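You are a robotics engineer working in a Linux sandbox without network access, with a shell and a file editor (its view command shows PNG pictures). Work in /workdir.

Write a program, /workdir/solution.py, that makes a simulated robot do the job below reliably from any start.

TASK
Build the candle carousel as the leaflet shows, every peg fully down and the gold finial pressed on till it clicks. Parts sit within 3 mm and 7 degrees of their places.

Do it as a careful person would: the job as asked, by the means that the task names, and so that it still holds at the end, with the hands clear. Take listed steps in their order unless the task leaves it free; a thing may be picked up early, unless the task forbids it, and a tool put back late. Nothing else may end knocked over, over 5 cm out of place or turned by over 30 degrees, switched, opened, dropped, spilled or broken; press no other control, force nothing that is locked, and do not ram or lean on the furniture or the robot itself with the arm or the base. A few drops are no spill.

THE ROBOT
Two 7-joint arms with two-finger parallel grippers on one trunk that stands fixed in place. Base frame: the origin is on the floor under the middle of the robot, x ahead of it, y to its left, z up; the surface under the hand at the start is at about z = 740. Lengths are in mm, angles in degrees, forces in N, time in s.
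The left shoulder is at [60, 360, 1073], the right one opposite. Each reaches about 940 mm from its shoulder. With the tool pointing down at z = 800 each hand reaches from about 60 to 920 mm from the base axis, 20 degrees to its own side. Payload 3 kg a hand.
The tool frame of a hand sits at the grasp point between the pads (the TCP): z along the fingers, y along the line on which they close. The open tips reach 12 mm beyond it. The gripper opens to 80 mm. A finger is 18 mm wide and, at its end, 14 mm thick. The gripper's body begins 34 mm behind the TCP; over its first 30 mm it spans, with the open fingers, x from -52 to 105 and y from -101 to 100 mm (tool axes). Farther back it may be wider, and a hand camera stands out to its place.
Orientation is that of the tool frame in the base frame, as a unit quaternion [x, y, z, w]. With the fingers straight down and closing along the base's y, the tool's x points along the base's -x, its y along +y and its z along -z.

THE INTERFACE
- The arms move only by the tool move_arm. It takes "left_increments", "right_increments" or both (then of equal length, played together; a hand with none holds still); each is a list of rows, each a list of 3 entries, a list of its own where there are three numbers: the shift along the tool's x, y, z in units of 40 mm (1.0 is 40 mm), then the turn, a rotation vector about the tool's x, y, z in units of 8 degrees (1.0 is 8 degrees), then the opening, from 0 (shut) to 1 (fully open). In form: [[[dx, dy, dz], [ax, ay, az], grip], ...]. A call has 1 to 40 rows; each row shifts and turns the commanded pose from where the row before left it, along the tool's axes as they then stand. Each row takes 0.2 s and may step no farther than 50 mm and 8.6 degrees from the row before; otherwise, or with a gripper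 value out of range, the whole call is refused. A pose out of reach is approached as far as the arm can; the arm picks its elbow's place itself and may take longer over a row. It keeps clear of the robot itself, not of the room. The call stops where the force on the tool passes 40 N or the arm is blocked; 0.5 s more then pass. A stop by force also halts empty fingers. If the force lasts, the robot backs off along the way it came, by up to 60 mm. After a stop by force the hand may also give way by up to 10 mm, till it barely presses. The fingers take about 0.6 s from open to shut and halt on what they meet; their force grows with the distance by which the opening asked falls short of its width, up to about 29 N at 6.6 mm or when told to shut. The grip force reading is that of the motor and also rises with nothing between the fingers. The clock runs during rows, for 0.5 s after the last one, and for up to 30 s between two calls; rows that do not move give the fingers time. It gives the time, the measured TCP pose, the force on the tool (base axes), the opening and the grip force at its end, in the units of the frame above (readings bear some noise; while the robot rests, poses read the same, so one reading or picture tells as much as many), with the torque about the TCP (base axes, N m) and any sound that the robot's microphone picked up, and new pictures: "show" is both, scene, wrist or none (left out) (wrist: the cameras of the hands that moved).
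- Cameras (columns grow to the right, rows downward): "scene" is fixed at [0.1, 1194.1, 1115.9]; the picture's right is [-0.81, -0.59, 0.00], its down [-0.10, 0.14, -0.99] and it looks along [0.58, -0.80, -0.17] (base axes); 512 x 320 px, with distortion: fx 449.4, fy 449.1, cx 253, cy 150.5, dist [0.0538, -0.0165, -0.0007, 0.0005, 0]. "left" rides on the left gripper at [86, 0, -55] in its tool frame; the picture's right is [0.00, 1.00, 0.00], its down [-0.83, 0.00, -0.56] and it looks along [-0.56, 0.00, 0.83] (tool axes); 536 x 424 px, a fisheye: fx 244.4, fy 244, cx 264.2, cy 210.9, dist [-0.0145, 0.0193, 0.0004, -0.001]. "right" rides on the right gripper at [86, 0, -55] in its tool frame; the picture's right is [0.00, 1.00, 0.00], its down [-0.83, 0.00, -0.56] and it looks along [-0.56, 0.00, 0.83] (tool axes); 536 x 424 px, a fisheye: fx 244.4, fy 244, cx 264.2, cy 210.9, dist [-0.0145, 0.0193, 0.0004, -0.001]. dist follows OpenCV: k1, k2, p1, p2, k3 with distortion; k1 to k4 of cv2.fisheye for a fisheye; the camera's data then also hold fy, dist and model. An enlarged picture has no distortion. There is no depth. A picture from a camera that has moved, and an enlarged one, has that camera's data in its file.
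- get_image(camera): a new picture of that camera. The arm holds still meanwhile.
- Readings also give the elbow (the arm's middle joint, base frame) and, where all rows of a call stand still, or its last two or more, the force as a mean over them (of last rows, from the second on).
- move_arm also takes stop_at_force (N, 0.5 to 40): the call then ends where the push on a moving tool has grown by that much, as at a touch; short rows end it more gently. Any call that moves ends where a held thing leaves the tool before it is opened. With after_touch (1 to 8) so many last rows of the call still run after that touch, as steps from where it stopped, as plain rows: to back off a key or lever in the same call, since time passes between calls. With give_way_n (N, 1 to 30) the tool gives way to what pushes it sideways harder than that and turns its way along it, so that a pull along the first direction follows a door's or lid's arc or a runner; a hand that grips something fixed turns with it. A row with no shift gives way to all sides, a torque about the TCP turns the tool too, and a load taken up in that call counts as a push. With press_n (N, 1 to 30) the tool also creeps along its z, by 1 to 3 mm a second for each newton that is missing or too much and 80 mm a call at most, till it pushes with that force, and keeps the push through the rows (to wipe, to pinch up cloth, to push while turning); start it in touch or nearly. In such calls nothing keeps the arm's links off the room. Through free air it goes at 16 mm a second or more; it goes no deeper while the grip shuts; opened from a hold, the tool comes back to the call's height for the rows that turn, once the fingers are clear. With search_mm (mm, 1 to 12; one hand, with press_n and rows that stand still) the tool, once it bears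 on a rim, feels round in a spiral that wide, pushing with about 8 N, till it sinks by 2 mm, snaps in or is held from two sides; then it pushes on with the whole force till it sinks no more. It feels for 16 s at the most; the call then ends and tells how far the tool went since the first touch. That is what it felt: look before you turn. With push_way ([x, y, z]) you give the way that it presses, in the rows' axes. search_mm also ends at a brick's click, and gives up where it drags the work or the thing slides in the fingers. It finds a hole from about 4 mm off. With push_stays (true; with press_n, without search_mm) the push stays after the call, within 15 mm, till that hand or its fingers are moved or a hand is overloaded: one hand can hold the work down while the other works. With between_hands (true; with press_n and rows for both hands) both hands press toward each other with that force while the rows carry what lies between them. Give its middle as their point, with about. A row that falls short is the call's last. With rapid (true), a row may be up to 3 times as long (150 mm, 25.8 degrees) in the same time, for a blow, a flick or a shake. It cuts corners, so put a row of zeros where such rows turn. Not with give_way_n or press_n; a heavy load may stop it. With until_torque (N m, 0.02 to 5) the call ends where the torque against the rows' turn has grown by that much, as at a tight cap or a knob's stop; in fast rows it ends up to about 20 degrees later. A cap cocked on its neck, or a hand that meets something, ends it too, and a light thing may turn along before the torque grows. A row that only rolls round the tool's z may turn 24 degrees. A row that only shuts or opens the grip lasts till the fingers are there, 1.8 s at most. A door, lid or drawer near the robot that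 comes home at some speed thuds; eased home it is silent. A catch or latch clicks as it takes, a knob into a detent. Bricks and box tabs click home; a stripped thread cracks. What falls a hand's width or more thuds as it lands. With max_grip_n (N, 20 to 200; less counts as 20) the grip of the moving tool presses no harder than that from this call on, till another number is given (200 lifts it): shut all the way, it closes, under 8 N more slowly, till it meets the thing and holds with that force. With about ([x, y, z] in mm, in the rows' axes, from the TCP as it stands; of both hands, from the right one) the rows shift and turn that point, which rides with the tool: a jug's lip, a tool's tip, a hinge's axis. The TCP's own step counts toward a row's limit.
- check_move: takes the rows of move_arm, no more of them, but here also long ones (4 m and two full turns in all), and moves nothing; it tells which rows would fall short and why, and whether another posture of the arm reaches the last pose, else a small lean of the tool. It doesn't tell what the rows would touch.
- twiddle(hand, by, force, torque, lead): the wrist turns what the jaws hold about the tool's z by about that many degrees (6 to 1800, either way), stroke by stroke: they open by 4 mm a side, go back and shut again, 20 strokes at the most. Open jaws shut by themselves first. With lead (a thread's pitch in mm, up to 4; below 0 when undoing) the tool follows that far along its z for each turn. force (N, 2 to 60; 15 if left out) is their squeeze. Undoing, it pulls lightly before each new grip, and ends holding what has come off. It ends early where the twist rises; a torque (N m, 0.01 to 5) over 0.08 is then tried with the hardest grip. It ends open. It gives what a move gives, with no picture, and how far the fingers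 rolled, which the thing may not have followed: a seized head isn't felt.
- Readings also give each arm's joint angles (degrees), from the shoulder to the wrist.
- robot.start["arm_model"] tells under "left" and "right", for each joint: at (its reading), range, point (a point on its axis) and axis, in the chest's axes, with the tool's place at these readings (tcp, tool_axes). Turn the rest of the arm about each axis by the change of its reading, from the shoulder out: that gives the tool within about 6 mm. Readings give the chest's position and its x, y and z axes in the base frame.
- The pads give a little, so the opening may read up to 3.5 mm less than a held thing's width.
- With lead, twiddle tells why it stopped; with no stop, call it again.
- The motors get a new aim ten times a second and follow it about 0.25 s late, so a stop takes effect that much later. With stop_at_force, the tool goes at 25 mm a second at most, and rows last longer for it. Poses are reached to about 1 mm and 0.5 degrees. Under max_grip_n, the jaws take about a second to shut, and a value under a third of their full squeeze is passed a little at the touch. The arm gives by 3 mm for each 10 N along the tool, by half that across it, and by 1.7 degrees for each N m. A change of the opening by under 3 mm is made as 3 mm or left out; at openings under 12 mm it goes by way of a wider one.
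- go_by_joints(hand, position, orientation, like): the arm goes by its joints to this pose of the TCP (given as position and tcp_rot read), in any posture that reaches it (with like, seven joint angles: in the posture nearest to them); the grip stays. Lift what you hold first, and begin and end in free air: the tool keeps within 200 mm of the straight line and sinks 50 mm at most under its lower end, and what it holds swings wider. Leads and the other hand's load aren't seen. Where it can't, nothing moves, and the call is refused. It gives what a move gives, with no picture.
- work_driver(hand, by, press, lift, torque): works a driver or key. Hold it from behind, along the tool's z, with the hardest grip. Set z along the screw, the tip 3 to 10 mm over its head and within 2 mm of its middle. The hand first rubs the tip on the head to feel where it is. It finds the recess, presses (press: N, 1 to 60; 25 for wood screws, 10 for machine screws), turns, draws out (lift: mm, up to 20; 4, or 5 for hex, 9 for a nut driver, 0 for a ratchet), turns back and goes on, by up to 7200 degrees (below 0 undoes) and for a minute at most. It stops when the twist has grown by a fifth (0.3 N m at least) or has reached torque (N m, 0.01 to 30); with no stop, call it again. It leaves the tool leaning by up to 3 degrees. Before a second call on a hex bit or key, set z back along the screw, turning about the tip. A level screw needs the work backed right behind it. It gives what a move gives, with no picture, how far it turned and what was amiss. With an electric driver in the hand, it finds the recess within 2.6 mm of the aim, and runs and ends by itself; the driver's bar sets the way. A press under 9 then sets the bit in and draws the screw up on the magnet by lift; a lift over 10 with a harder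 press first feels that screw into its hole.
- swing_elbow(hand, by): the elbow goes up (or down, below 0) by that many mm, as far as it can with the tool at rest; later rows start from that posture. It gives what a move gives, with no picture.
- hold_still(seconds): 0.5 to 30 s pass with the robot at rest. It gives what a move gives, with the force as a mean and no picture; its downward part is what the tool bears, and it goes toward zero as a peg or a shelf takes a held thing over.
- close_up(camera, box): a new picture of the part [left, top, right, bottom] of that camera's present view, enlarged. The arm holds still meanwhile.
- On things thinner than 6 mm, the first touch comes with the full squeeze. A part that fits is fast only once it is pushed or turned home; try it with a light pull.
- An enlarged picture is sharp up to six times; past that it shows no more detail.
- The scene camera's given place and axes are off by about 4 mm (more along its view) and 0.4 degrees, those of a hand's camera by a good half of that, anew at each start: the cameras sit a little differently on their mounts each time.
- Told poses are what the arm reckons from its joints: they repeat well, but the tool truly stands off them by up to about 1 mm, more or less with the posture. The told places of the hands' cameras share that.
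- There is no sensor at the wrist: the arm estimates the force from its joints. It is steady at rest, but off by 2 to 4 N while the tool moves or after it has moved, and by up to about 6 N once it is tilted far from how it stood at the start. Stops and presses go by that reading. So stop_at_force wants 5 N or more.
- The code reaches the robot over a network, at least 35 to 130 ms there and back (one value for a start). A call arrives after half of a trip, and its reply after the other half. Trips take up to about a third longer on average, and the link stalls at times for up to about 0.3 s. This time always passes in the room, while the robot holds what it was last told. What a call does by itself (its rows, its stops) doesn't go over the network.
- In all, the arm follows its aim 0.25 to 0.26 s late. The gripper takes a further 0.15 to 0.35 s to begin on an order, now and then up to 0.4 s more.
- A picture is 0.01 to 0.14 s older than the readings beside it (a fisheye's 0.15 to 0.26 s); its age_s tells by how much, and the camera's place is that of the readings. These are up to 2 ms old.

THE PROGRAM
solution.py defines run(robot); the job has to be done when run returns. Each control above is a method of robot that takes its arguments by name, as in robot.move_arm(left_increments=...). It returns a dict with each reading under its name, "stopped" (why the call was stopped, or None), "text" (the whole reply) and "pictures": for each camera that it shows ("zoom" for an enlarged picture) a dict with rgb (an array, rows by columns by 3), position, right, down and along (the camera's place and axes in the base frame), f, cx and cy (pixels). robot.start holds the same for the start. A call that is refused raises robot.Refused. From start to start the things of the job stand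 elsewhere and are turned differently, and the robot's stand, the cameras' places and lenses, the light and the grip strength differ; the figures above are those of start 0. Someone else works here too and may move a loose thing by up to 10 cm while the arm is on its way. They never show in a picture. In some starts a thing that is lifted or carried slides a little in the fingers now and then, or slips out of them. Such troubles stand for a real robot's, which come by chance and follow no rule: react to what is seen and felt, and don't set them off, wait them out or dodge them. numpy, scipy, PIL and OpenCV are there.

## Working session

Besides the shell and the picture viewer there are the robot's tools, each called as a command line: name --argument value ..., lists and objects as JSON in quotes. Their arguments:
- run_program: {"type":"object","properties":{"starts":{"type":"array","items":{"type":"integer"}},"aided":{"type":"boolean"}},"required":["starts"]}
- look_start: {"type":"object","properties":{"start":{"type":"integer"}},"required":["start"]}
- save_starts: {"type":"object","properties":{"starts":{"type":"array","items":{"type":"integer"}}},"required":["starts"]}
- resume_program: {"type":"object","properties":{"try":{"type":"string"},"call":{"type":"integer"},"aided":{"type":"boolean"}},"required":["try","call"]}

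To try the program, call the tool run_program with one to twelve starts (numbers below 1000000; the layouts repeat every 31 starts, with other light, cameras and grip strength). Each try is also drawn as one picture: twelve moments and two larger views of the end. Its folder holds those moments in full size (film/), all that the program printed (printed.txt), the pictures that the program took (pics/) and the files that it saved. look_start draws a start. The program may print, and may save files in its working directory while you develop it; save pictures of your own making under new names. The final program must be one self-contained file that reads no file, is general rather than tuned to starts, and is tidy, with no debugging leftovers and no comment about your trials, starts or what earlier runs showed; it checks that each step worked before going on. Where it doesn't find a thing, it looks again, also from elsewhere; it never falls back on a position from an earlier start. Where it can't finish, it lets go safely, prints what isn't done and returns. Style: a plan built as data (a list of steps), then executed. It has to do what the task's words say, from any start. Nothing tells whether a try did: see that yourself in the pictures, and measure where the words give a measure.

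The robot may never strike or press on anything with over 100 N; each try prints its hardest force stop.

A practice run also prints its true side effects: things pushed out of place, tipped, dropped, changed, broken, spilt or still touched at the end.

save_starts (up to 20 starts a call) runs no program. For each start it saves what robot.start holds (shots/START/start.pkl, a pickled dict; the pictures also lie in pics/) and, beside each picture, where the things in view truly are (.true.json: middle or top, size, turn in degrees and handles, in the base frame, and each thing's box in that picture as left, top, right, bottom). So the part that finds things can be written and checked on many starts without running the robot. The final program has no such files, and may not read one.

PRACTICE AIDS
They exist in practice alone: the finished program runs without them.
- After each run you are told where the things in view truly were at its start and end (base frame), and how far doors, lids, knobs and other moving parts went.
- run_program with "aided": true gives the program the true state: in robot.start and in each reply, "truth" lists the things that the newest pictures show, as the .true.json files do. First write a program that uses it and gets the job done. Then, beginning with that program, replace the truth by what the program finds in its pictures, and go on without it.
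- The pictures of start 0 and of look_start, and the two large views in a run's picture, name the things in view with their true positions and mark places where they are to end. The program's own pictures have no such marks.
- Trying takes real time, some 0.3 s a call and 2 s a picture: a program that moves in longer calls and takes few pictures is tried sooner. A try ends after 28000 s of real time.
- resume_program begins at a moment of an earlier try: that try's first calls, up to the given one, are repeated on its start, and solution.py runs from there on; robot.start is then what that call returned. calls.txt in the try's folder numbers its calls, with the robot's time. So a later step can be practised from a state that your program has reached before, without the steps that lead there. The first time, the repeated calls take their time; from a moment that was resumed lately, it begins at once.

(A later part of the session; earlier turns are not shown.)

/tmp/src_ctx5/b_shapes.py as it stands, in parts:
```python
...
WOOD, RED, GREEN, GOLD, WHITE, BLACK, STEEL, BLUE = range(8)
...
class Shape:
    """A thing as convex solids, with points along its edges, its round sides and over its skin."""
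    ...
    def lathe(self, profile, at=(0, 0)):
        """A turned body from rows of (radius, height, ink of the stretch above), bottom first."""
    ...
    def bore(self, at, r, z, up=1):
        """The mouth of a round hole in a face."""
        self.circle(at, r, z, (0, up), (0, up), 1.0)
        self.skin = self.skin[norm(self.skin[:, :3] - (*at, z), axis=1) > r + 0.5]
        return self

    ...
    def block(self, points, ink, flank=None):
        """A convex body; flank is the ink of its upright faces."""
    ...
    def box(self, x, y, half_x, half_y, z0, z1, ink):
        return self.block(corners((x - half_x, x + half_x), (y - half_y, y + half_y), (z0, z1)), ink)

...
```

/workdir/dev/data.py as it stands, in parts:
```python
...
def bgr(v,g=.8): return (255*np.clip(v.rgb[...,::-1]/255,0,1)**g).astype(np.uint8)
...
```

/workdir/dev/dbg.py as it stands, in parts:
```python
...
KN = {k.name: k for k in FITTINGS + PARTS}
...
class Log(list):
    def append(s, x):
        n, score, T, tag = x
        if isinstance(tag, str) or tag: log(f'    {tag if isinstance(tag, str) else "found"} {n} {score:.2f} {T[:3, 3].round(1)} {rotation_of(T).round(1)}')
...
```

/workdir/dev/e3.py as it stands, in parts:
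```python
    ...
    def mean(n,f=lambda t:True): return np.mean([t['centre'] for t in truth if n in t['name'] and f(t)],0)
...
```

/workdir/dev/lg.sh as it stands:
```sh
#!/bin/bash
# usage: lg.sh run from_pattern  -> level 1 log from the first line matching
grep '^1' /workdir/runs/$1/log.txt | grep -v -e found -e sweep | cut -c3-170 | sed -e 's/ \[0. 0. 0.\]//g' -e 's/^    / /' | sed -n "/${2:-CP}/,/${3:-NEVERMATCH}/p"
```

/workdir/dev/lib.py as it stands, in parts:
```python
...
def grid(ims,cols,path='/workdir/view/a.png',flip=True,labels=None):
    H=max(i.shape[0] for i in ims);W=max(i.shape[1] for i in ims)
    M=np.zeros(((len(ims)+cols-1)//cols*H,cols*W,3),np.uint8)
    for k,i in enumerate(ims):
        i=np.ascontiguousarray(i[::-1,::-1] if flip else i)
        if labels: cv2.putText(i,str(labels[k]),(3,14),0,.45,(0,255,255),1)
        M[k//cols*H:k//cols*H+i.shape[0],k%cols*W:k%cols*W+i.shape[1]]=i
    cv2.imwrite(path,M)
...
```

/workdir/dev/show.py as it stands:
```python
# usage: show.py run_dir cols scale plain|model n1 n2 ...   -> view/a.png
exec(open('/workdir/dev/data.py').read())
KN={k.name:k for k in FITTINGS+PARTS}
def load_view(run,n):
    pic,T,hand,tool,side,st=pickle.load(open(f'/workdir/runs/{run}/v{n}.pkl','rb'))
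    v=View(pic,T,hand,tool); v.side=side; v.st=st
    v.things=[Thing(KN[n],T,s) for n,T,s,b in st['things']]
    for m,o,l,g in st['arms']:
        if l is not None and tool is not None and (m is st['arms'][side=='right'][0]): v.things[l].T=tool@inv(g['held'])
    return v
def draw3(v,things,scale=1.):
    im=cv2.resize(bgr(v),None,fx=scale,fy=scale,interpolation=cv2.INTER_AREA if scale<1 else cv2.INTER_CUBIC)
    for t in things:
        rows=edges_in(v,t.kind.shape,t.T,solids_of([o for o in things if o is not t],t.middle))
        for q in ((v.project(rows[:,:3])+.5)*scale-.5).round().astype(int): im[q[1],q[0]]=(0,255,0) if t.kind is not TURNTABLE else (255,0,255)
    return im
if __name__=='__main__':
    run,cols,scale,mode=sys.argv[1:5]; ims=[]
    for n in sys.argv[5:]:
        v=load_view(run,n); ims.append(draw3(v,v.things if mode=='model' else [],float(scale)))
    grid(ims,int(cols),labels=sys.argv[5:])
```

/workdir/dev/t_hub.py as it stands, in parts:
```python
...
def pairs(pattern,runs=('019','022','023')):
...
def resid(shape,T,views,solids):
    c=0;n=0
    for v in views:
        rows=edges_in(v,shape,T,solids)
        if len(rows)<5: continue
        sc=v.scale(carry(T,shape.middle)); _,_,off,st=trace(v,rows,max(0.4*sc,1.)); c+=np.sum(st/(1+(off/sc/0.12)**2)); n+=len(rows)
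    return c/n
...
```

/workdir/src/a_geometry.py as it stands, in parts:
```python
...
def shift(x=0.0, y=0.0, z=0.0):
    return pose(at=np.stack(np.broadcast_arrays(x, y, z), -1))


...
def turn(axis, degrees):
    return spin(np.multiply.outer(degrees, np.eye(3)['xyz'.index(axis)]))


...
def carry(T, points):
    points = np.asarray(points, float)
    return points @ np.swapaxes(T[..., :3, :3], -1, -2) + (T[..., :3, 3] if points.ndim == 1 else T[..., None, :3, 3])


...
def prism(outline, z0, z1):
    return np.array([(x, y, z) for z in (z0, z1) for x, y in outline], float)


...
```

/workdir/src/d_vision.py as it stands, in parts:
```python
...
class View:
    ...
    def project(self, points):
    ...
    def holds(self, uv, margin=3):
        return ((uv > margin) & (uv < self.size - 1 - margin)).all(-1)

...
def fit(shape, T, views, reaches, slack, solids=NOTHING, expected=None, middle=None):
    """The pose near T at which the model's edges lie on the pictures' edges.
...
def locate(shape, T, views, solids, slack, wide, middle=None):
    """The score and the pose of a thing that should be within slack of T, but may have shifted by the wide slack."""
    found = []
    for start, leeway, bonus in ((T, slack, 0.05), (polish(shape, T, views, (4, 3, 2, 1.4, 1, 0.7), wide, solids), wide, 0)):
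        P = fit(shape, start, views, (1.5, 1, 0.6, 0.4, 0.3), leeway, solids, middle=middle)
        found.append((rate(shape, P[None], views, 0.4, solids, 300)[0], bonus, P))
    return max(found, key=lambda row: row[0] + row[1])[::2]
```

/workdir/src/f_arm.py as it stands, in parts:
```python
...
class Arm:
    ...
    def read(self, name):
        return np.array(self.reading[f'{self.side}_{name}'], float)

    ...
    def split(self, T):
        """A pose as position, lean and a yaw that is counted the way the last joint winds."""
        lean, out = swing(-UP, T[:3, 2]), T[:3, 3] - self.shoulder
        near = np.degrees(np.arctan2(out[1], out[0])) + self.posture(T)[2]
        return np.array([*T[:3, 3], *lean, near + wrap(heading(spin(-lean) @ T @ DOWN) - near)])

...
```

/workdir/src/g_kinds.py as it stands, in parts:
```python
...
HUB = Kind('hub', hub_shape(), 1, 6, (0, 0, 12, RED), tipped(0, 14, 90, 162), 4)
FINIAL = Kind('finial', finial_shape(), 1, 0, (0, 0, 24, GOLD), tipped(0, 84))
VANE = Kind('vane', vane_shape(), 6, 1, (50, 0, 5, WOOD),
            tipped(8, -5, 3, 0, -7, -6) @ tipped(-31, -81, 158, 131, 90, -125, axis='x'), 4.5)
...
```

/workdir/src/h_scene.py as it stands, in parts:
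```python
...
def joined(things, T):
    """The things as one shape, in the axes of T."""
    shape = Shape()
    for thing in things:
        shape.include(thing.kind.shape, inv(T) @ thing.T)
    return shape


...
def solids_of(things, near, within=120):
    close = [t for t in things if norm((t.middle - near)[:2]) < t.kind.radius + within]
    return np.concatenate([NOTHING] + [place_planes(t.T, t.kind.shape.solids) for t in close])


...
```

```bash
cd /workdir && cat > dev/t_fin.py <<'EOF'
exec(open('/workdir/dev/t_hub.py').read().split("\nif __name__")[0])
P=pairs(r"fetch \['finial'\]",('018','019','020','022','023'))
data=[]
for run,ns in P:
    views=[load_view(run,n) for n in ns]; v=views[-1]; fin=[t for t in v.things if t.kind is FINIAL][0]
    solids=solids_of([t for t in v.things if t is not fin],fin.middle)
    sc,T=locate(FINIAL.shape,fin.T,views,solids,(2,2,2,5,5,5),(4,4,4,8,8,8))
    print(run,ns,round(sc,2),T[:3,3],T[:3,2])
    if sc>.6: data.append([views,T,solids])
def mk(p): return Shape(.7).lathe([(p[0],0,GOLD),(p[0],p[1],GOLD),(p[2],p[3],GOLD),(p[4],p[5],GOLD),(p[6],p[7],GOLD),(p[8],p[9],GOLD)]).bore((0,0),p[10],0,-1)
def cost(p):
    sh=mk(p); return np.mean([resid(sh,fit(sh,T,v,(.4,.3),(2,2,2,5,5,5),s),v,s) for v,T,s in data])
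p=np.array([7.7,10.6,4.7,14.9,10,20.7,9.9,29.7,.4,42.2,3.]); best=cost(p); print(best)
for step in (.2,.1,.05):
    for i in range(len(p)):
        for sg in (1,-1):
            while True:
                q=p.copy(); q[i]+=sg*step*(3 if i in(1,3,5,7,9) else 1)
                c=cost(q)
                if c>best+2e-4: p,best=q,c
                else: break
    print(step,best,p,flush=True)
EOF
time python3 dev/t_fin.py
```

```text
019_start10 ['736', '738'] 0.58 [ 670.3  -305.22  757.56] [-0.56 -0.82  0.12]
019_start3 ['548', '550'] 0.59 [ 757.88 -305.64  749.26] [-0.35  0.82  0.45]
019_start3 ['585', '587'] 0.62 [ 720.74 -382.37  749.3 ] [0.01 0.99 0.15]
019_start3 ['624', '626'] 0.54 [ 730.47 -363.64  748.76] [-0.65  0.75  0.12]
019_start3 ['662', '664'] 0.67 [ 718.94 -385.51  749.54] [0.02 0.99 0.14]
019_start3 ['701', '703'] 0.68 [ 624.98 -247.07  757.74] [-0.02 -0.99  0.12]
019_start3 ['736', '738'] 0.67 [ 632.74 -242.14  758.22] [-0.03 -0.99  0.13]
019_start3 ['773', '775'] 0.62 [ 628.55 -236.46  757.83] [-0.03 -0.99  0.14]
022_start16 ['355', '357'] 0.62 [ 525.96 -202.92  757.22] [-0.74 -0.66  0.13]
022_start25 ['373', '375'] 0.6 [ 695.46 -370.54  756.01] [-0.38  0.92  0.11]
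022_start3 ['360', '362'] 0.5 [ 757.5  -306.2   748.74] [-0.34  0.82  0.45]
023_start0 ['351', '353'] 0.72 [ 776.19 -150.36  756.52] [-0.57 -0.81  0.11]
023_start28 ['394', '396'] 0.7 [ 782.68 -426.96  748.58] [0.47 0.87 0.1 ]
023_start28 ['411', '413'] 0.63 [ 780.58 -469.15  748.97] [0.01 0.99 0.12]
023_start3 ['373', '375'] 0.57 [ 757.64 -306.33  749.21] [-0.34  0.82  0.46]
0.4292818241103107
0.2 0.603387010167723 [ 7.9 11.2  4.9 14.9 10.4 21.3 10.5 30.3  0.6 42.2  3.4]
0.1 0.6379648701876257 [ 8.  11.2  5.1 14.9 10.4 21.3 10.4 30.   0.7 42.2  3.4]
0.05 0.6614114963490143 [ 7.95 11.05  5.1  14.9  10.5  21.15 10.4  30.    0.7  42.2   3.35]
real	0m13.126s
user	0m12.651s
sys	0m0.656s
```

```bash
cd /workdir && cat > dev/t_prof.py <<'EOF'
exec(open('/workdir/dev/t_hub.py').read().split("\nif __name__")[0])
name=sys.argv[1]; kind=KN[name]
P=pairs(r"fetch \['%s'\]"%name,('020','022','023'))
data=[]
for run,ns in P:
    views=[load_view(run,n) for n in ns]; v=views[-1]
    c=[t for t in v.things if t.kind is kind and t.state=='loose' and v.holds(v.project(t.middle))]
    if not c: continue
    fin=min(c,key=lambda t:norm(v.project(t.middle)-v.size/2))
    solids=solids_of([t for t in v.things if t is not fin],fin.middle)
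    sc,T=locate(kind.shape,fin.T,views,solids,(2,2,2,5,5,5),(4,4,4,8,8,8))
    if sc>.5: data.append([views,T,solids])
data=data[::max(1,len(data)//12)]
print(len(data))
def vane(p):
    blade=[(x,side*y) for x,y in ((p[0],p[1]),(p[2],p[3]),(p[4],p[5])) for side in (1,-1)]
    shape=Shape(1.2).box((p[6]+p[7])/2,0,(p[7]-p[6])/2,p[8],0,p[9],WOOD).box(0,0,p[10],p[11],-12,0.01,WOOD)
    return shape.block(carry(shift(z=p[12])@turn('x',p[13]),prism(blade,-p[14],p[14])),WOOD).joined()
S={'vane':(vane,[33,5.8,98.5,18.5,105,10.1,-5,40.5,4.45,10,5,2.45,4.7,30,1.1],[1,1,2,1,2,1,1,2,1,1,0,0,1,3,1]),
   'candle':(lambda p:Shape(1).lathe([(p[0],0,WHITE),(p[1],2,WHITE),(p[1],p[2],WHITE),(p[3],p[4],WHITE)]),[5.1,6.3,52.7,2.3,58.2],[0,1,2,1,2]),
   'pillar':(lambda p:Shape(1.2).lathe([(2.2,0,WOOD),(4,3,WOOD),(4,12,RED),(p[0],12,RED),(p[0],p[1],RED),(p[2],p[3],RED),(p[4],p[5],RED),(p[4],104-p[5],RED),(p[2],104-p[3],RED),(p[0],104-p[1],RED),(p[0],92,RED),(p[6],92,WOOD),(p[6],p[7],WOOD),(p[8],104,WOOD)]),[8.4,24,5.8,28,8.4,41.5,4,101,2.2],[1,2,1,2,1,3,1,2,1]),
   'snowman':(lambda p:Shape(1).lathe([(2,0,WOOD),(3,2,WOOD),(3,10,WHITE),(p[0],10,WHITE),(p[1],p[2],WHITE),(p[1],p[3],WHITE),(p[4],p[5],RED),(p[6],p[5],RED),(p[6],p[7],RED),(p[8],p[7],WHITE),(p[9],39,WHITE),(p[10],45,WHITE),(p[11],p[12],BLACK),(p[13],p[12],BLACK),(p[13],p[14],BLACK),(p[15],p[14],BLACK),(p[16],60,BLACK)]),[8,11.4,15,25.2,7.9,31.7,9.4,35.1,7.8,8.7,8.5,6.6,48.4,9.7,50.3,6,5.2],[1,1,2,2,1,2,1,2,1,1,1,1,2,1,2,1,1])}
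mk,p,w=S[name]; p=np.array(p,float)
def cost(p):
    sh=mk(p); return np.mean([resid(sh,fit(sh,T,v,(.4,.3),(2,2,2,5,5,5),s),v,s) for v,T,s in data])
best=cost(p); print(name,best,p)
for step in (.2,.1,.05):
    for i in np.flatnonzero(w):
        for sg in (1,-1):
            while True:
                q=p.copy(); q[i]+=sg*step*w[i]
                c=cost(q)
                if c>best+5e-4: p,best=q,c
                else: break
    print(step,best,p,flush=True)
EOF
(python3 dev/t_prof.py vane; python3 dev/t_prof.py candle) > /tmp/p1.txt 2>&1 & (python3 dev/t_prof.py pillar; python3 dev/t_prof.py snowman) > /tmp/p2.txt 2>&1; wait; cat /tmp/p1.txt /tmp/p2.txt
```

```text
Shell command timed out.
Tool interaction exceeded 880.0 seconds.
```

```bash

```

```text
(no output)
```

```bash
cat /tmp/p1.txt /tmp/p2.txt; ps aux | grep t_prof | head
```

```text
bash: line 266:  8019 Killed                     python3 dev/t_prof.py vane
17
candle 0.5159218110965563 [ 5.1  6.3 52.7  2.3 58.2]
0.2 0.558297860549359 [ 5.1  6.5 52.7  2.3 58.2]
0.1 0.6781536090290936 [ 5.1  6.4 52.9  2.4 58.2]
12
pillar 0.6050903114908903 [  8.4  24.    5.8  28.    8.4  41.5   4.  101.    2.2]
0.2 0.6303452604502559 [  8.4  24.    6.   28.4   8.4  41.5   4.  101.    2. ]
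0.1 0.6346506779400324 [  8.4  24.    6.   28.4   8.4  41.8   4.  101.    2. ]
0.05 0.648538540501506 [  8.45  23.8    6.    28.3    8.4   41.8    4.   101.     2.  ]
agent     8060  0.0  0.0   4320  2672 ?        S    12:09   0:00 grep t_prof
```

```bash
cd /workdir && free -m && python3 - <<'EOF'
s=open('dev/t_prof.py').read()
s=s.replace("for run,ns in P:\n","for run,ns in P[::max(1,len(P)//14)]:\n")
s=s.replace("    if sc>.5: data","    for w in views: [w.__dict__.pop(k,None) for k in ('gaps','paint','colour')]\n    if sc>.5: data")
open('dev/t_prof.py','w').write(s)
EOF
export OMP_NUM_THREADS=1 OPENBLAS_NUM_THREADS=1
(timeout 400 python3 dev/t_prof.py vane > /tmp/p1.txt 2>&1 &) ; timeout 100 python3 dev/t_prof.py candle;  timeout 300 python3 dev/t_prof.py snowman; cat /tmp/p1.txt
```

```text
               total        used        free      shared  buff/cache   available
Mem:            3984         278        3800          13          58        3706
Swap:              0           0           0
18
candle 0.5078262504052877 [ 5.1  6.3 52.7  2.3 58.2]
0.2 0.5777432970824397 [ 5.1  6.5 52.7  2.3 58.2]
0.1 0.6795150943293843 [ 5.1  6.4 52.9  2.4 58.2]
0.05 0.6795150943293843 [ 5.1  6.4 52.9  2.4 58.2]
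14
snowman 0.40858774212898047 [ 8.  11.4 15.  25.2  7.9 31.7  9.4 35.1  7.8  8.7  8.5  6.6 48.4  9.7 50.3  6.   5.2]
0.2 0.45842727322054305 [ 7.8 11.4 15.  26.   8.1 31.7  9.2 35.5  7.8  8.9  8.5  6.6 48.4  9.7 50.3  6.2  5.4]
0.1 0.4820808172877214 [ 7.7 11.4 15.2 26.   8.1 31.9  9.3 35.5  7.7  8.9  8.5  6.6 48.2  9.7 50.3  6.2  5.5]
0.05 0.49629568673027513 [ 7.65 11.45 15.3  26.    8.1  31.9   9.3  35.4   7.7   8.95  8.5   6.6  48.2   9.75 50.2   6.15  5.5 ]
18
vane 0.35903402996241446 [ 33.     5.8   98.5   18.5  105.    10.1   -5.    40.5    4.45  10.     5.     2.45   4.7   30.     1.1 ]
0.2 0.4466224519924355 [ 35.2    5.8   98.9   18.5  104.6   10.1   -5.    40.5    4.45  10.     5.     2.45   4.7   28.8    1.1 ]
0.1 0.4610789000159369 [ 35.4    5.8   99.1   18.5  104.6   10.    -5.    40.5    4.35   9.9    5.     2.45   4.7   28.8    1.1 ]
0.05 0.46933582371257576 [ 35.4    5.8   99.1   18.45 104.7   10.    -5.    40.6    4.4    9.9    5.     2.45   4.75  28.8    1.15]
```

```bash
cd /workdir && dev/lg.sh 023_start28 inspect | grep -v ' inspect 0'; dev/lg.sh 023_start3 inspect| grep -v ' inspect 0'; for r in 023_start3 023_start28 023_start0; do grep -h -e 'base hub' -e 'CP.*set_in' runs/$r/log.txt | tail -24 | cut -c3-100; echo; done
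```

```text
CP 620 inspect   real 1704
 base plinth 0.37 [ 1.1 -0.2 -0.1] [-0.  -0.1 -0.2]
 base hub 0.41 [-0.3  0.1 -0.3] [ 0.8 -1.   0.3]
CP 625 true_up   real 1725
 base plinth 0.34 [ 0.2 -0.1 -0.1] [-0.  -0.1 -0. ]
 base hub 0.39 [-0.3  0.2  0. ] [ 0.8 -1.   0.3]
 heading hub -2.43
CP 629 shove ['hub', 'finial']  real 1742
 base hub 0.17 [-0.5  1.1 -0.3] [ 1.3 -1.6  0. ]
CP 636 scan   real 1766
 correct plinth 0.39 [689.    3.  739.3] [ 0.   0.2 14.3]
 TROUBLE the hub is not where it was 0.00
CP 650 true_up   real 1791
 base plinth 0.37 [ 0.   0.4 -0.6] [-0.1 -0.2 -0.1]
 base hub 0.42 [ 0.1  0.4 -0.6] [ 0.2 -0.7  0.1]
 heading hub -2.56
CP 655 shove ['hub', 'finial']  real 1805
 base hub 0.24 [-0.2  0.9  0.2] [ 1.4 -1.4 -0.1]
 base hub 0.29 [-0.3  0.1  0.1] [ 1.4 -1.4  0. ]
CP 668 put_away   real 1844
CP 668 shove ['right tray', 'right tray']  real 1844
 base right tray 0.51 [-0.  -0.8 -0.1] [ 0.1 -0.1 -0.1]
 base right tray 0.56 [-0.6 -0.1 -2. ] [-0.2 -0.3  0. ]
CP 573 inspect   real 1528
 base plinth 0.28 [0.5 0.6 0.5] [ 0.1 -0.  -0.2]
 base hub 0.25 [-0.2 -0.4 -0.8] [-0.5  0.1  0.1]
CP 578 true_up   real 1544
 base plinth 0.30 [-0.1  0.3  0.4] [ 0.1 -0.  -0. ]
 base hub 0.25 [-0.1 -0.4 -0.3] [-0.4  0.1  0.2]
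 heading hub -0.35
CP 582 put_away   real 1561
CP 582 shove ['right tray', 'right tray']  real 1561
 base right tray 0.51 [ 0.4 -0.1 -0.3] [ 0.2 -0.2 -0.1]
 base right tray 0.46 [-0.7 -1.1  0.2] [-0.  -0.2  0. ]
CP 265 set_in ['candle'] [682.  27. 759.] tilt 15 blind 0.0 real 609
CP 289 set_in ['candle'] [566.  81. 760.] tilt 1 blind 0.0 real 669
CP 313 set_in ['candle'] [672. 155. 760.] tilt 14 blind 0.0 real 733
CP 336 set_in ['canopy'] [639.  87. 840.] tilt 0 blind 0.1 real 788
CP 360 set_in ['hub'] [640.  88. 869.] tilt 15 blind 0.0 real 855
CP 382 set_in ['finial'] [639.  88. 893.] tilt 32 blind 0.0 real 910
    base hub 0.77 [ 0.5  0.6 -0.3] [0.  0.1 0.1]
    base hub 0.82 [ 0.1 -0.4  0.5] [-1.2 -0.2 -0. ]
    base hub 0.80 [-0.1  0.4 -0.4] [ 0.2 -0.2  0. ]
    base hub 0.81 [ 0.1 -0.   0. ] [-0.1  0.6  0. ]
CP 425 set_in ['vane'] [655. 100. 893.] tilt 23 blind 1.0 real 1059
    base hub 0.63 [-0.6  0.1 -1. ] [ 0.6  0.6 -0.1]
CP 448 set_in ['vane'] [624.  78. 892.] tilt 1 blind 0.0 real 1131
    base hub 0.57 [-0.3 -0.6  0.1] [-1.4  0.9 -0.1]
CP 471 set_in ['vane'] [641.  69. 892.] tilt 8 blind 0.0 real 1200
    base hub 0.64 [-0.1 -0.5 -0.1] [ 0.4 -0.3 -0.2]
CP 502 set_in ['vane'] [637. 107. 892.] tilt 8 blind 0.1 real 1297
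    base hub 0.53 [0.9 0.1 0.2] [1.  0.3 0.2]
CP 525 set_in ['vane'] [622.  96. 892.] tilt 16 blind 0.3 real 1374
    base hub 0.39 [ 0.2 -0.6  0.4] [-1.5  0.3  0. ]
CP 562 set_in ['vane'] [657.  79. 893.] tilt 9 blind 0.2 real 1482
    base hub 0.49 [0.5 0.3 0.4] [-1.3 -1.5  0.2]
    base hub 0.25 [-0.2 -0.4 -0.8] [-0.5  0.1  0.1]
    base hub 0.25 [-0.1 -0.4 -0.3] [-0.4  0.1  0.2]

    base hub 0.82 [ 0.1  1.4 -0.5] [ 0.1  0.1 -0.2]
    base hub 0.82 [-0.2  0.8 -0.1] [0.7 0.2 0.1]
    base hub 0.82 [ 0.2  0.  -0. ] [ 0.8 -0.   0.1]
    base hub 0.81 [ 0.  -0.1 -0. ] [ 0.7  0.6 -0. ]
    base hub 0.82 [-0.  -0.4  0.1] [-0.7  0.   0.1]
    base hub 0.81 [-0.1 -0.2  0.1] [-0.1 -0.3  0.1]
CP 470 set_in ['vane'] [684.  23. 892.] tilt 17 blind 0.5 real 1207
    base hub 0.60 [ 0.7 -0.9 -0.7] [-0.8 -0.1  0. ]
CP 493 set_in ['vane'] [671.   9. 892.] tilt 16 blind 0.4 real 1285
    base hub 0.54 [-0.7 -0.2  0.2] [-1.9  0.1 -0.1]
CP 519 set_in ['vane'] [707.  -1. 892.] tilt 0 blind 0.0 real 1371
    base hub 0.61 [ 0.6 -0.3 -0.1] [-2.3 -0.9  0.1]
CP 542 set_in ['vane'] [694. -15. 892.] tilt 23 blind 1.0 real 1439
    base hub 0.58 [-0.2  0.3 -0.6] [-1.3  0.7  0.3]
CP 578 set_in ['vane'] [703.  17. 891.] tilt 9 blind 0.0 real 1547
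    base hub 0.55 [0.5 0.8 0.2] [0.5 0.4 0.9]
CP 608 set_in ['vane'] [677.  -9. 891.] tilt 7 blind 0.1 real 1651
    base hub 0.49 [-1.  -0.9  0.7] [-1.2  1.7  0.5]
    base hub 0.41 [-0.3  0.1 -0.3] [ 0.8 -1.   0.3]
    base hub 0.39 [-0.3  0.2  0. ] [ 0.8 -1.   0.3]
    base hub 0.17 [-0.5  1.1 -0.3] [ 1.3 -1.6  0. ]
    base hub 0.42 [ 0.1  0.4 -0.6] [ 0.2 -0.7  0.1]
    base hub 0.24 [-0.2  0.9  0.2] [ 1.4 -1.4 -0.1]
    base hub 0.29 [-0.3  0.1  0.1] [ 1.4 -1.4  0. ]

    base hub 0.63 [ 0.2 -0.2 -0. ] [ 0.6 -2.3 -0.6]
    base hub 0.61 [-0.2 -0.1  0.2] [ 0.9 -2.6 -1. ]
    base hub 0.61 [ 0.3  0.3 -0.1] [-0.2 -1.9 -0.4]
    base hub 0.63 [ 0.1 -0.1  0.2] [ 0.3 -2.6 -0.6]
    base hub 0.60 [-0.4 -0.9 -0. ] [-2.  -1.7 -0.7]
    base hub 0.63 [-0.1  0.6 -0.2] [ 0.6 -2.3 -0.8]
    base hub 0.61 [0.4 0.3 0.1] [ 0.4 -2.4 -1. ]
CP 482 set_in ['vane'] [644.  33. 892.] tilt 3 blind 0.0 real 1392
    base hub 0.64 [-0.7 -0.9  0.1] [-2.  -0.9 -0.6]
    base hub 0.63 [0.5 0.8 0. ] [ 0.4 -2.8 -1. ]
CP 510 set_in ['vane'] [676.  28. 892.] tilt 15 blind 0.4 real 1484
    base hub 0.54 [-0.1 -0.7 -0.3] [-0.5 -1.7  0.7]
CP 533 set_in ['vane'] [664.  58. 892.] tilt 15 blind 0.0 real 1562
CP 562 set_in ['vane'] [664.  58. 892.] tilt 1 blind 0.0 real 1678
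    base hub 0.52 [-0.2  0.2  0.3] [-0.   0.9 -0.7]
CP 605 set_in ['vane'] [658.  20. 892.] tilt 22 blind 0.9 real 1811
    base hub 0.42 [ 0.  -0.3 -0.2] [-1.5  0.3  0.8]
    base hub 0.48 [ 0.1  0.1 -0.5] [ 1.3  0.9 -0.1]
    base hub 0.47 [0.1 0.3 0. ] [ 1.8  1.  -0.2]
    base hub 0.18 [-0.5  0.2  0.5] [ 1.9 -0.5  0. ]
    base hub 0.25 [0.2 0.3 0.4] [1.6 0.7 0. ]
    base hub 0.10 [-0.8 -0.6  0. ] [ 1.9 -0.1 -0.2]
    base hub 0.45 [ 0.   0.3 -0.4] [ 2.   1.1 -0.3]
    base hub 0.16 [-0.4 -0.4  0.3] [ 1.9 -0.1  0. ]
```

```bash
cd /workdir && for r in 023_start0 023_start3 023_start28; do grep -h -e 'seated vane' -e 'pressed' -e 'inspect .* vane' runs/$r/log.txt | cut -c3-100; echo; done; python3 dev/show.py 023_start0 2 1.5 plain 630 632 >/dev/null; ls runs/023_start0/film
```

```text
    pressed snap finial -3.94 [0. 0. 0.] [0. 0. 0.]
    seated vane 0.67 [-1.6  1.3  1. ] [-1.6 -5.6  0.2]
    seated vane 0.61 [1.5 1.2 2. ] [-5.8  3.  -0.1]
    seated vane 0.57 [-1.6 -0.4  3.9] [ 1.9 -5.1  0.3]
    seated vane 0.61 [ 0.7 -0.5  2. ] [1.4 3.  0. ]
    seated vane 0.54 [1.  2.1 5.2] [-7.4 -0.7  1.5]
    pressed  vane -3.47 [0. 0. 0.] [0. 0. 0.]
    seated vane 0.40 [0.1 2.2 2.6] [-8.2  0.1  0.9]
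    seated vane 0.65 [-0.2 -1.3  2.3] [ 6.2 -0.9  0.1]
    inspect 0.89 vane 0.53 [ 0.5 -0.4 -0.2] [-1.1  2.6  0.6]
    inspect 0.92 vane 0.51 [1.1 0.9 0.8] [-2.2  2.3  0. ]
    inspect 0.88 vane 0.45 [ 0.2 -1.   0.7] [1.  0.7 0.5]
    inspect 0.92 vane 0.57 [-0.7  0.  -0.1] [-1.2 -0.3  0.4]
    inspect 0.92 vane 0.43 [ 1.3 -1.2  5.5] [-0.9  7.4  1.4]
    inspect 0.92 vane 0.49 [-0.8 -0.8  0.5] [-0.6 -1.2  0.7]

    pressed snap finial -1.31 [0. 0. 0.] [0. 0. 0.]
    seated vane 0.66 [1.3 1.1 0.1] [-3.8  4.4 -0.4]
    seated vane 0.56 [-0.2 -0.3  0.3] [ 0.  -1.9 -0.1]
    seated vane 0.52 [ 0.1 -0.3  5.4] [6.3 3.5 0.7]
    pressed  vane -3.48 [0. 0. 0.] [0. 0. 0.]
    seated vane 0.41 [ 0.6 -0.2  3.5] [7.1 1.8 0.4]
    seated vane 0.63 [0.5 2.3 1.1] [-4.8 -2.4  0.4]
    seated vane 0.63 [-1.2  1.3  0.7] [-1.7 -5.4 -0.1]
    seated vane 0.64 [ 0.6 -0.2  1.9] [ 1.1  2.6 -0. ]
    inspect 0.92 vane 0.62 [-0.8 -0.4  0.3] [-0.7  1.3  0.1]
    inspect 0.92 vane 0.67 [-0.2 -0.7  0.5] [-1.6  1.5  0. ]
    inspect 0.92 vane 0.61 [-0.7  0.3  0.6] [ 0.3  2.2 -0.1]
    inspect 0.92 vane 0.49 [2.4 0.6 0.2] [1.8 4.  0.8]
    inspect 0.88 vane 0.66 [ 0.4 -0.2  0.5] [-2.1  1.4  0.1]
    inspect 0.85 vane 0.63 [ 0.8  0.5 -0.2] [-0.3  1.6 -0. ]

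    pressed snap finial -1.43 [0. 0. 0.] [0. 0. 0.]
    seated vane 0.62 [-0.7  3.2  1.9] [-5.9 -4.   0.4]
    seated vane 0.67 [-1.3  1.2  0.8] [-2.4 -4.6  0.2]
    seated vane 0.64 [2.1 0.  1.8] [-3.4  4.2  0.5]
    seated vane 0.67 [ 0.7 -0.4  1.9] [4.1 0.2 0.7]
    seated vane 0.47 [1.8 0.3 5.7] [-6.9  4.   0.3]
    pressed  vane -4.09 [0. 0. 0.] [0. 0. 0.]
    seated vane 0.35 [1.2 0.7 4.8] [-9.5  3.   0.4]
    seated vane 0.61 [-0.7 -1.1  1. ] [ 3.  -3.7  0.4]
    inspect 0.92 vane 0.55 [ 1.1 -0.1 -0.5] [1.5 3.1 0.6]
    inspect 0.89 vane 0.56 [-0.2 -0.2  0.4] [-1.8 -0.2  0.4]
    inspect 0.85 vane 0.59 [ 0.1 -0.4  0.4] [0.9 0.4 0.5]
    inspect 0.92 vane 0.52 [-0.4  0.3  0. ] [-2.9  1.   0.3]
    inspect 0.92 vane 0.52 [-0.2  0.6 -0.8] [0.3 1.9 0.2]
    inspect 0.92 vane 0.54 [-0.1  0.3 -0.4] [0.6 3.4 0.4]

00_0s.png
01_52s.png
02_102s.png
03_138s.png
04_195s.png
05_278s.png
06_391s.png
07_539s.png
08_745s.png
09_877s.png
10_1053s.png
11_1206s.png
```

```bash
cd /workdir && grep -B3 'seated vane 0.54' runs/023_start0/log.txt | cut -c1-120; grep -B3 'seated vane 0.40' runs/023_start0/log.txt | cut -c1-120; grep -B3 'seated vane 0.47' runs/023_start28/log.txt | cut -c1-120; grep -B3 'seated vane 0.52' runs/023_start3/log.txt | cut -c1-120
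```

```text
2   #572 t989.5 r n1 [665.7  71.9 903.8] F[-1.8  0.5  1.6] w18.0    
2   #573 t991.5 r n6 [666.1  71.4 937.2] F[-0.9  0.  -0.8] w18.2    
2   #574 picture
1     seated vane 0.54 [1.  2.1 5.2] [-7.4 -0.7  1.5]
1     pressed  vane -3.47 [0. 0. 0.] [0. 0. 0.]
2   #579 t1001.3 r n5 [658.3  65.7 943.8] F[ 0.1  1.1 -2.4] w0.0    
2   #580 picture
1     seated vane 0.40 [0.1 2.2 2.6] [-8.2  0.1  0.9]
2   #587 t953.5 r n1 [718.5  32.8 903.5] F[-0.8 -1.5 -0.2] w18.2    
2   #588 t955.3 r n6 [718.3  32.8 938.7] F[-1.  -2.6  0.5] w18.2    
2   #589 picture
1     seated vane 0.47 [1.8 0.3 5.7] [-6.9  4.   0.3]
2   #480 t726.1 l n1 [642.2  45.9 903.3] F[ 1.1 -1.1  0.5] w18.4    
2   #481 t727.9 l n6 [642.4  46.4 937.7] F[ 0.2 -1.3  0.5] w18.4    
2   #482 picture
1     seated vane 0.52 [ 0.1 -0.3  5.4] [6.3 3.5 0.7]
```

```bash
cd /workdir && cat > /tmp/s.py <<'EOF'
exec(open('/workdir/dev/show.py').read().split("\nif __name__")[0])
ims=[];lab=[]
for run,n in (('023_start0',574),('023_start0',580),('023_start28',589),('023_start3',482),('023_start0',621),('023_start0',623)):
    v=load_view(run,n); im=draw3(v,[t for t in v.things if t.kind in (VANE,HUB)],1.0) if n<600 else cv2.resize(bgr(v),None,fx=2.5,fy=2.5,interpolation=cv2.INTER_CUBIC)
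    if n>600:
        c=(v.project([t for t in v.things if t.kind is HUB][0].middle)*2.5).astype(int); im=im[c[1]-268:c[1]+268,c[0]-268:c[0]+268]
    ims.append(im); lab.append(n)
grid(ims,3,labels=lab)
EOF
python3 /tmp/s.py
```

```text
(no output)
```

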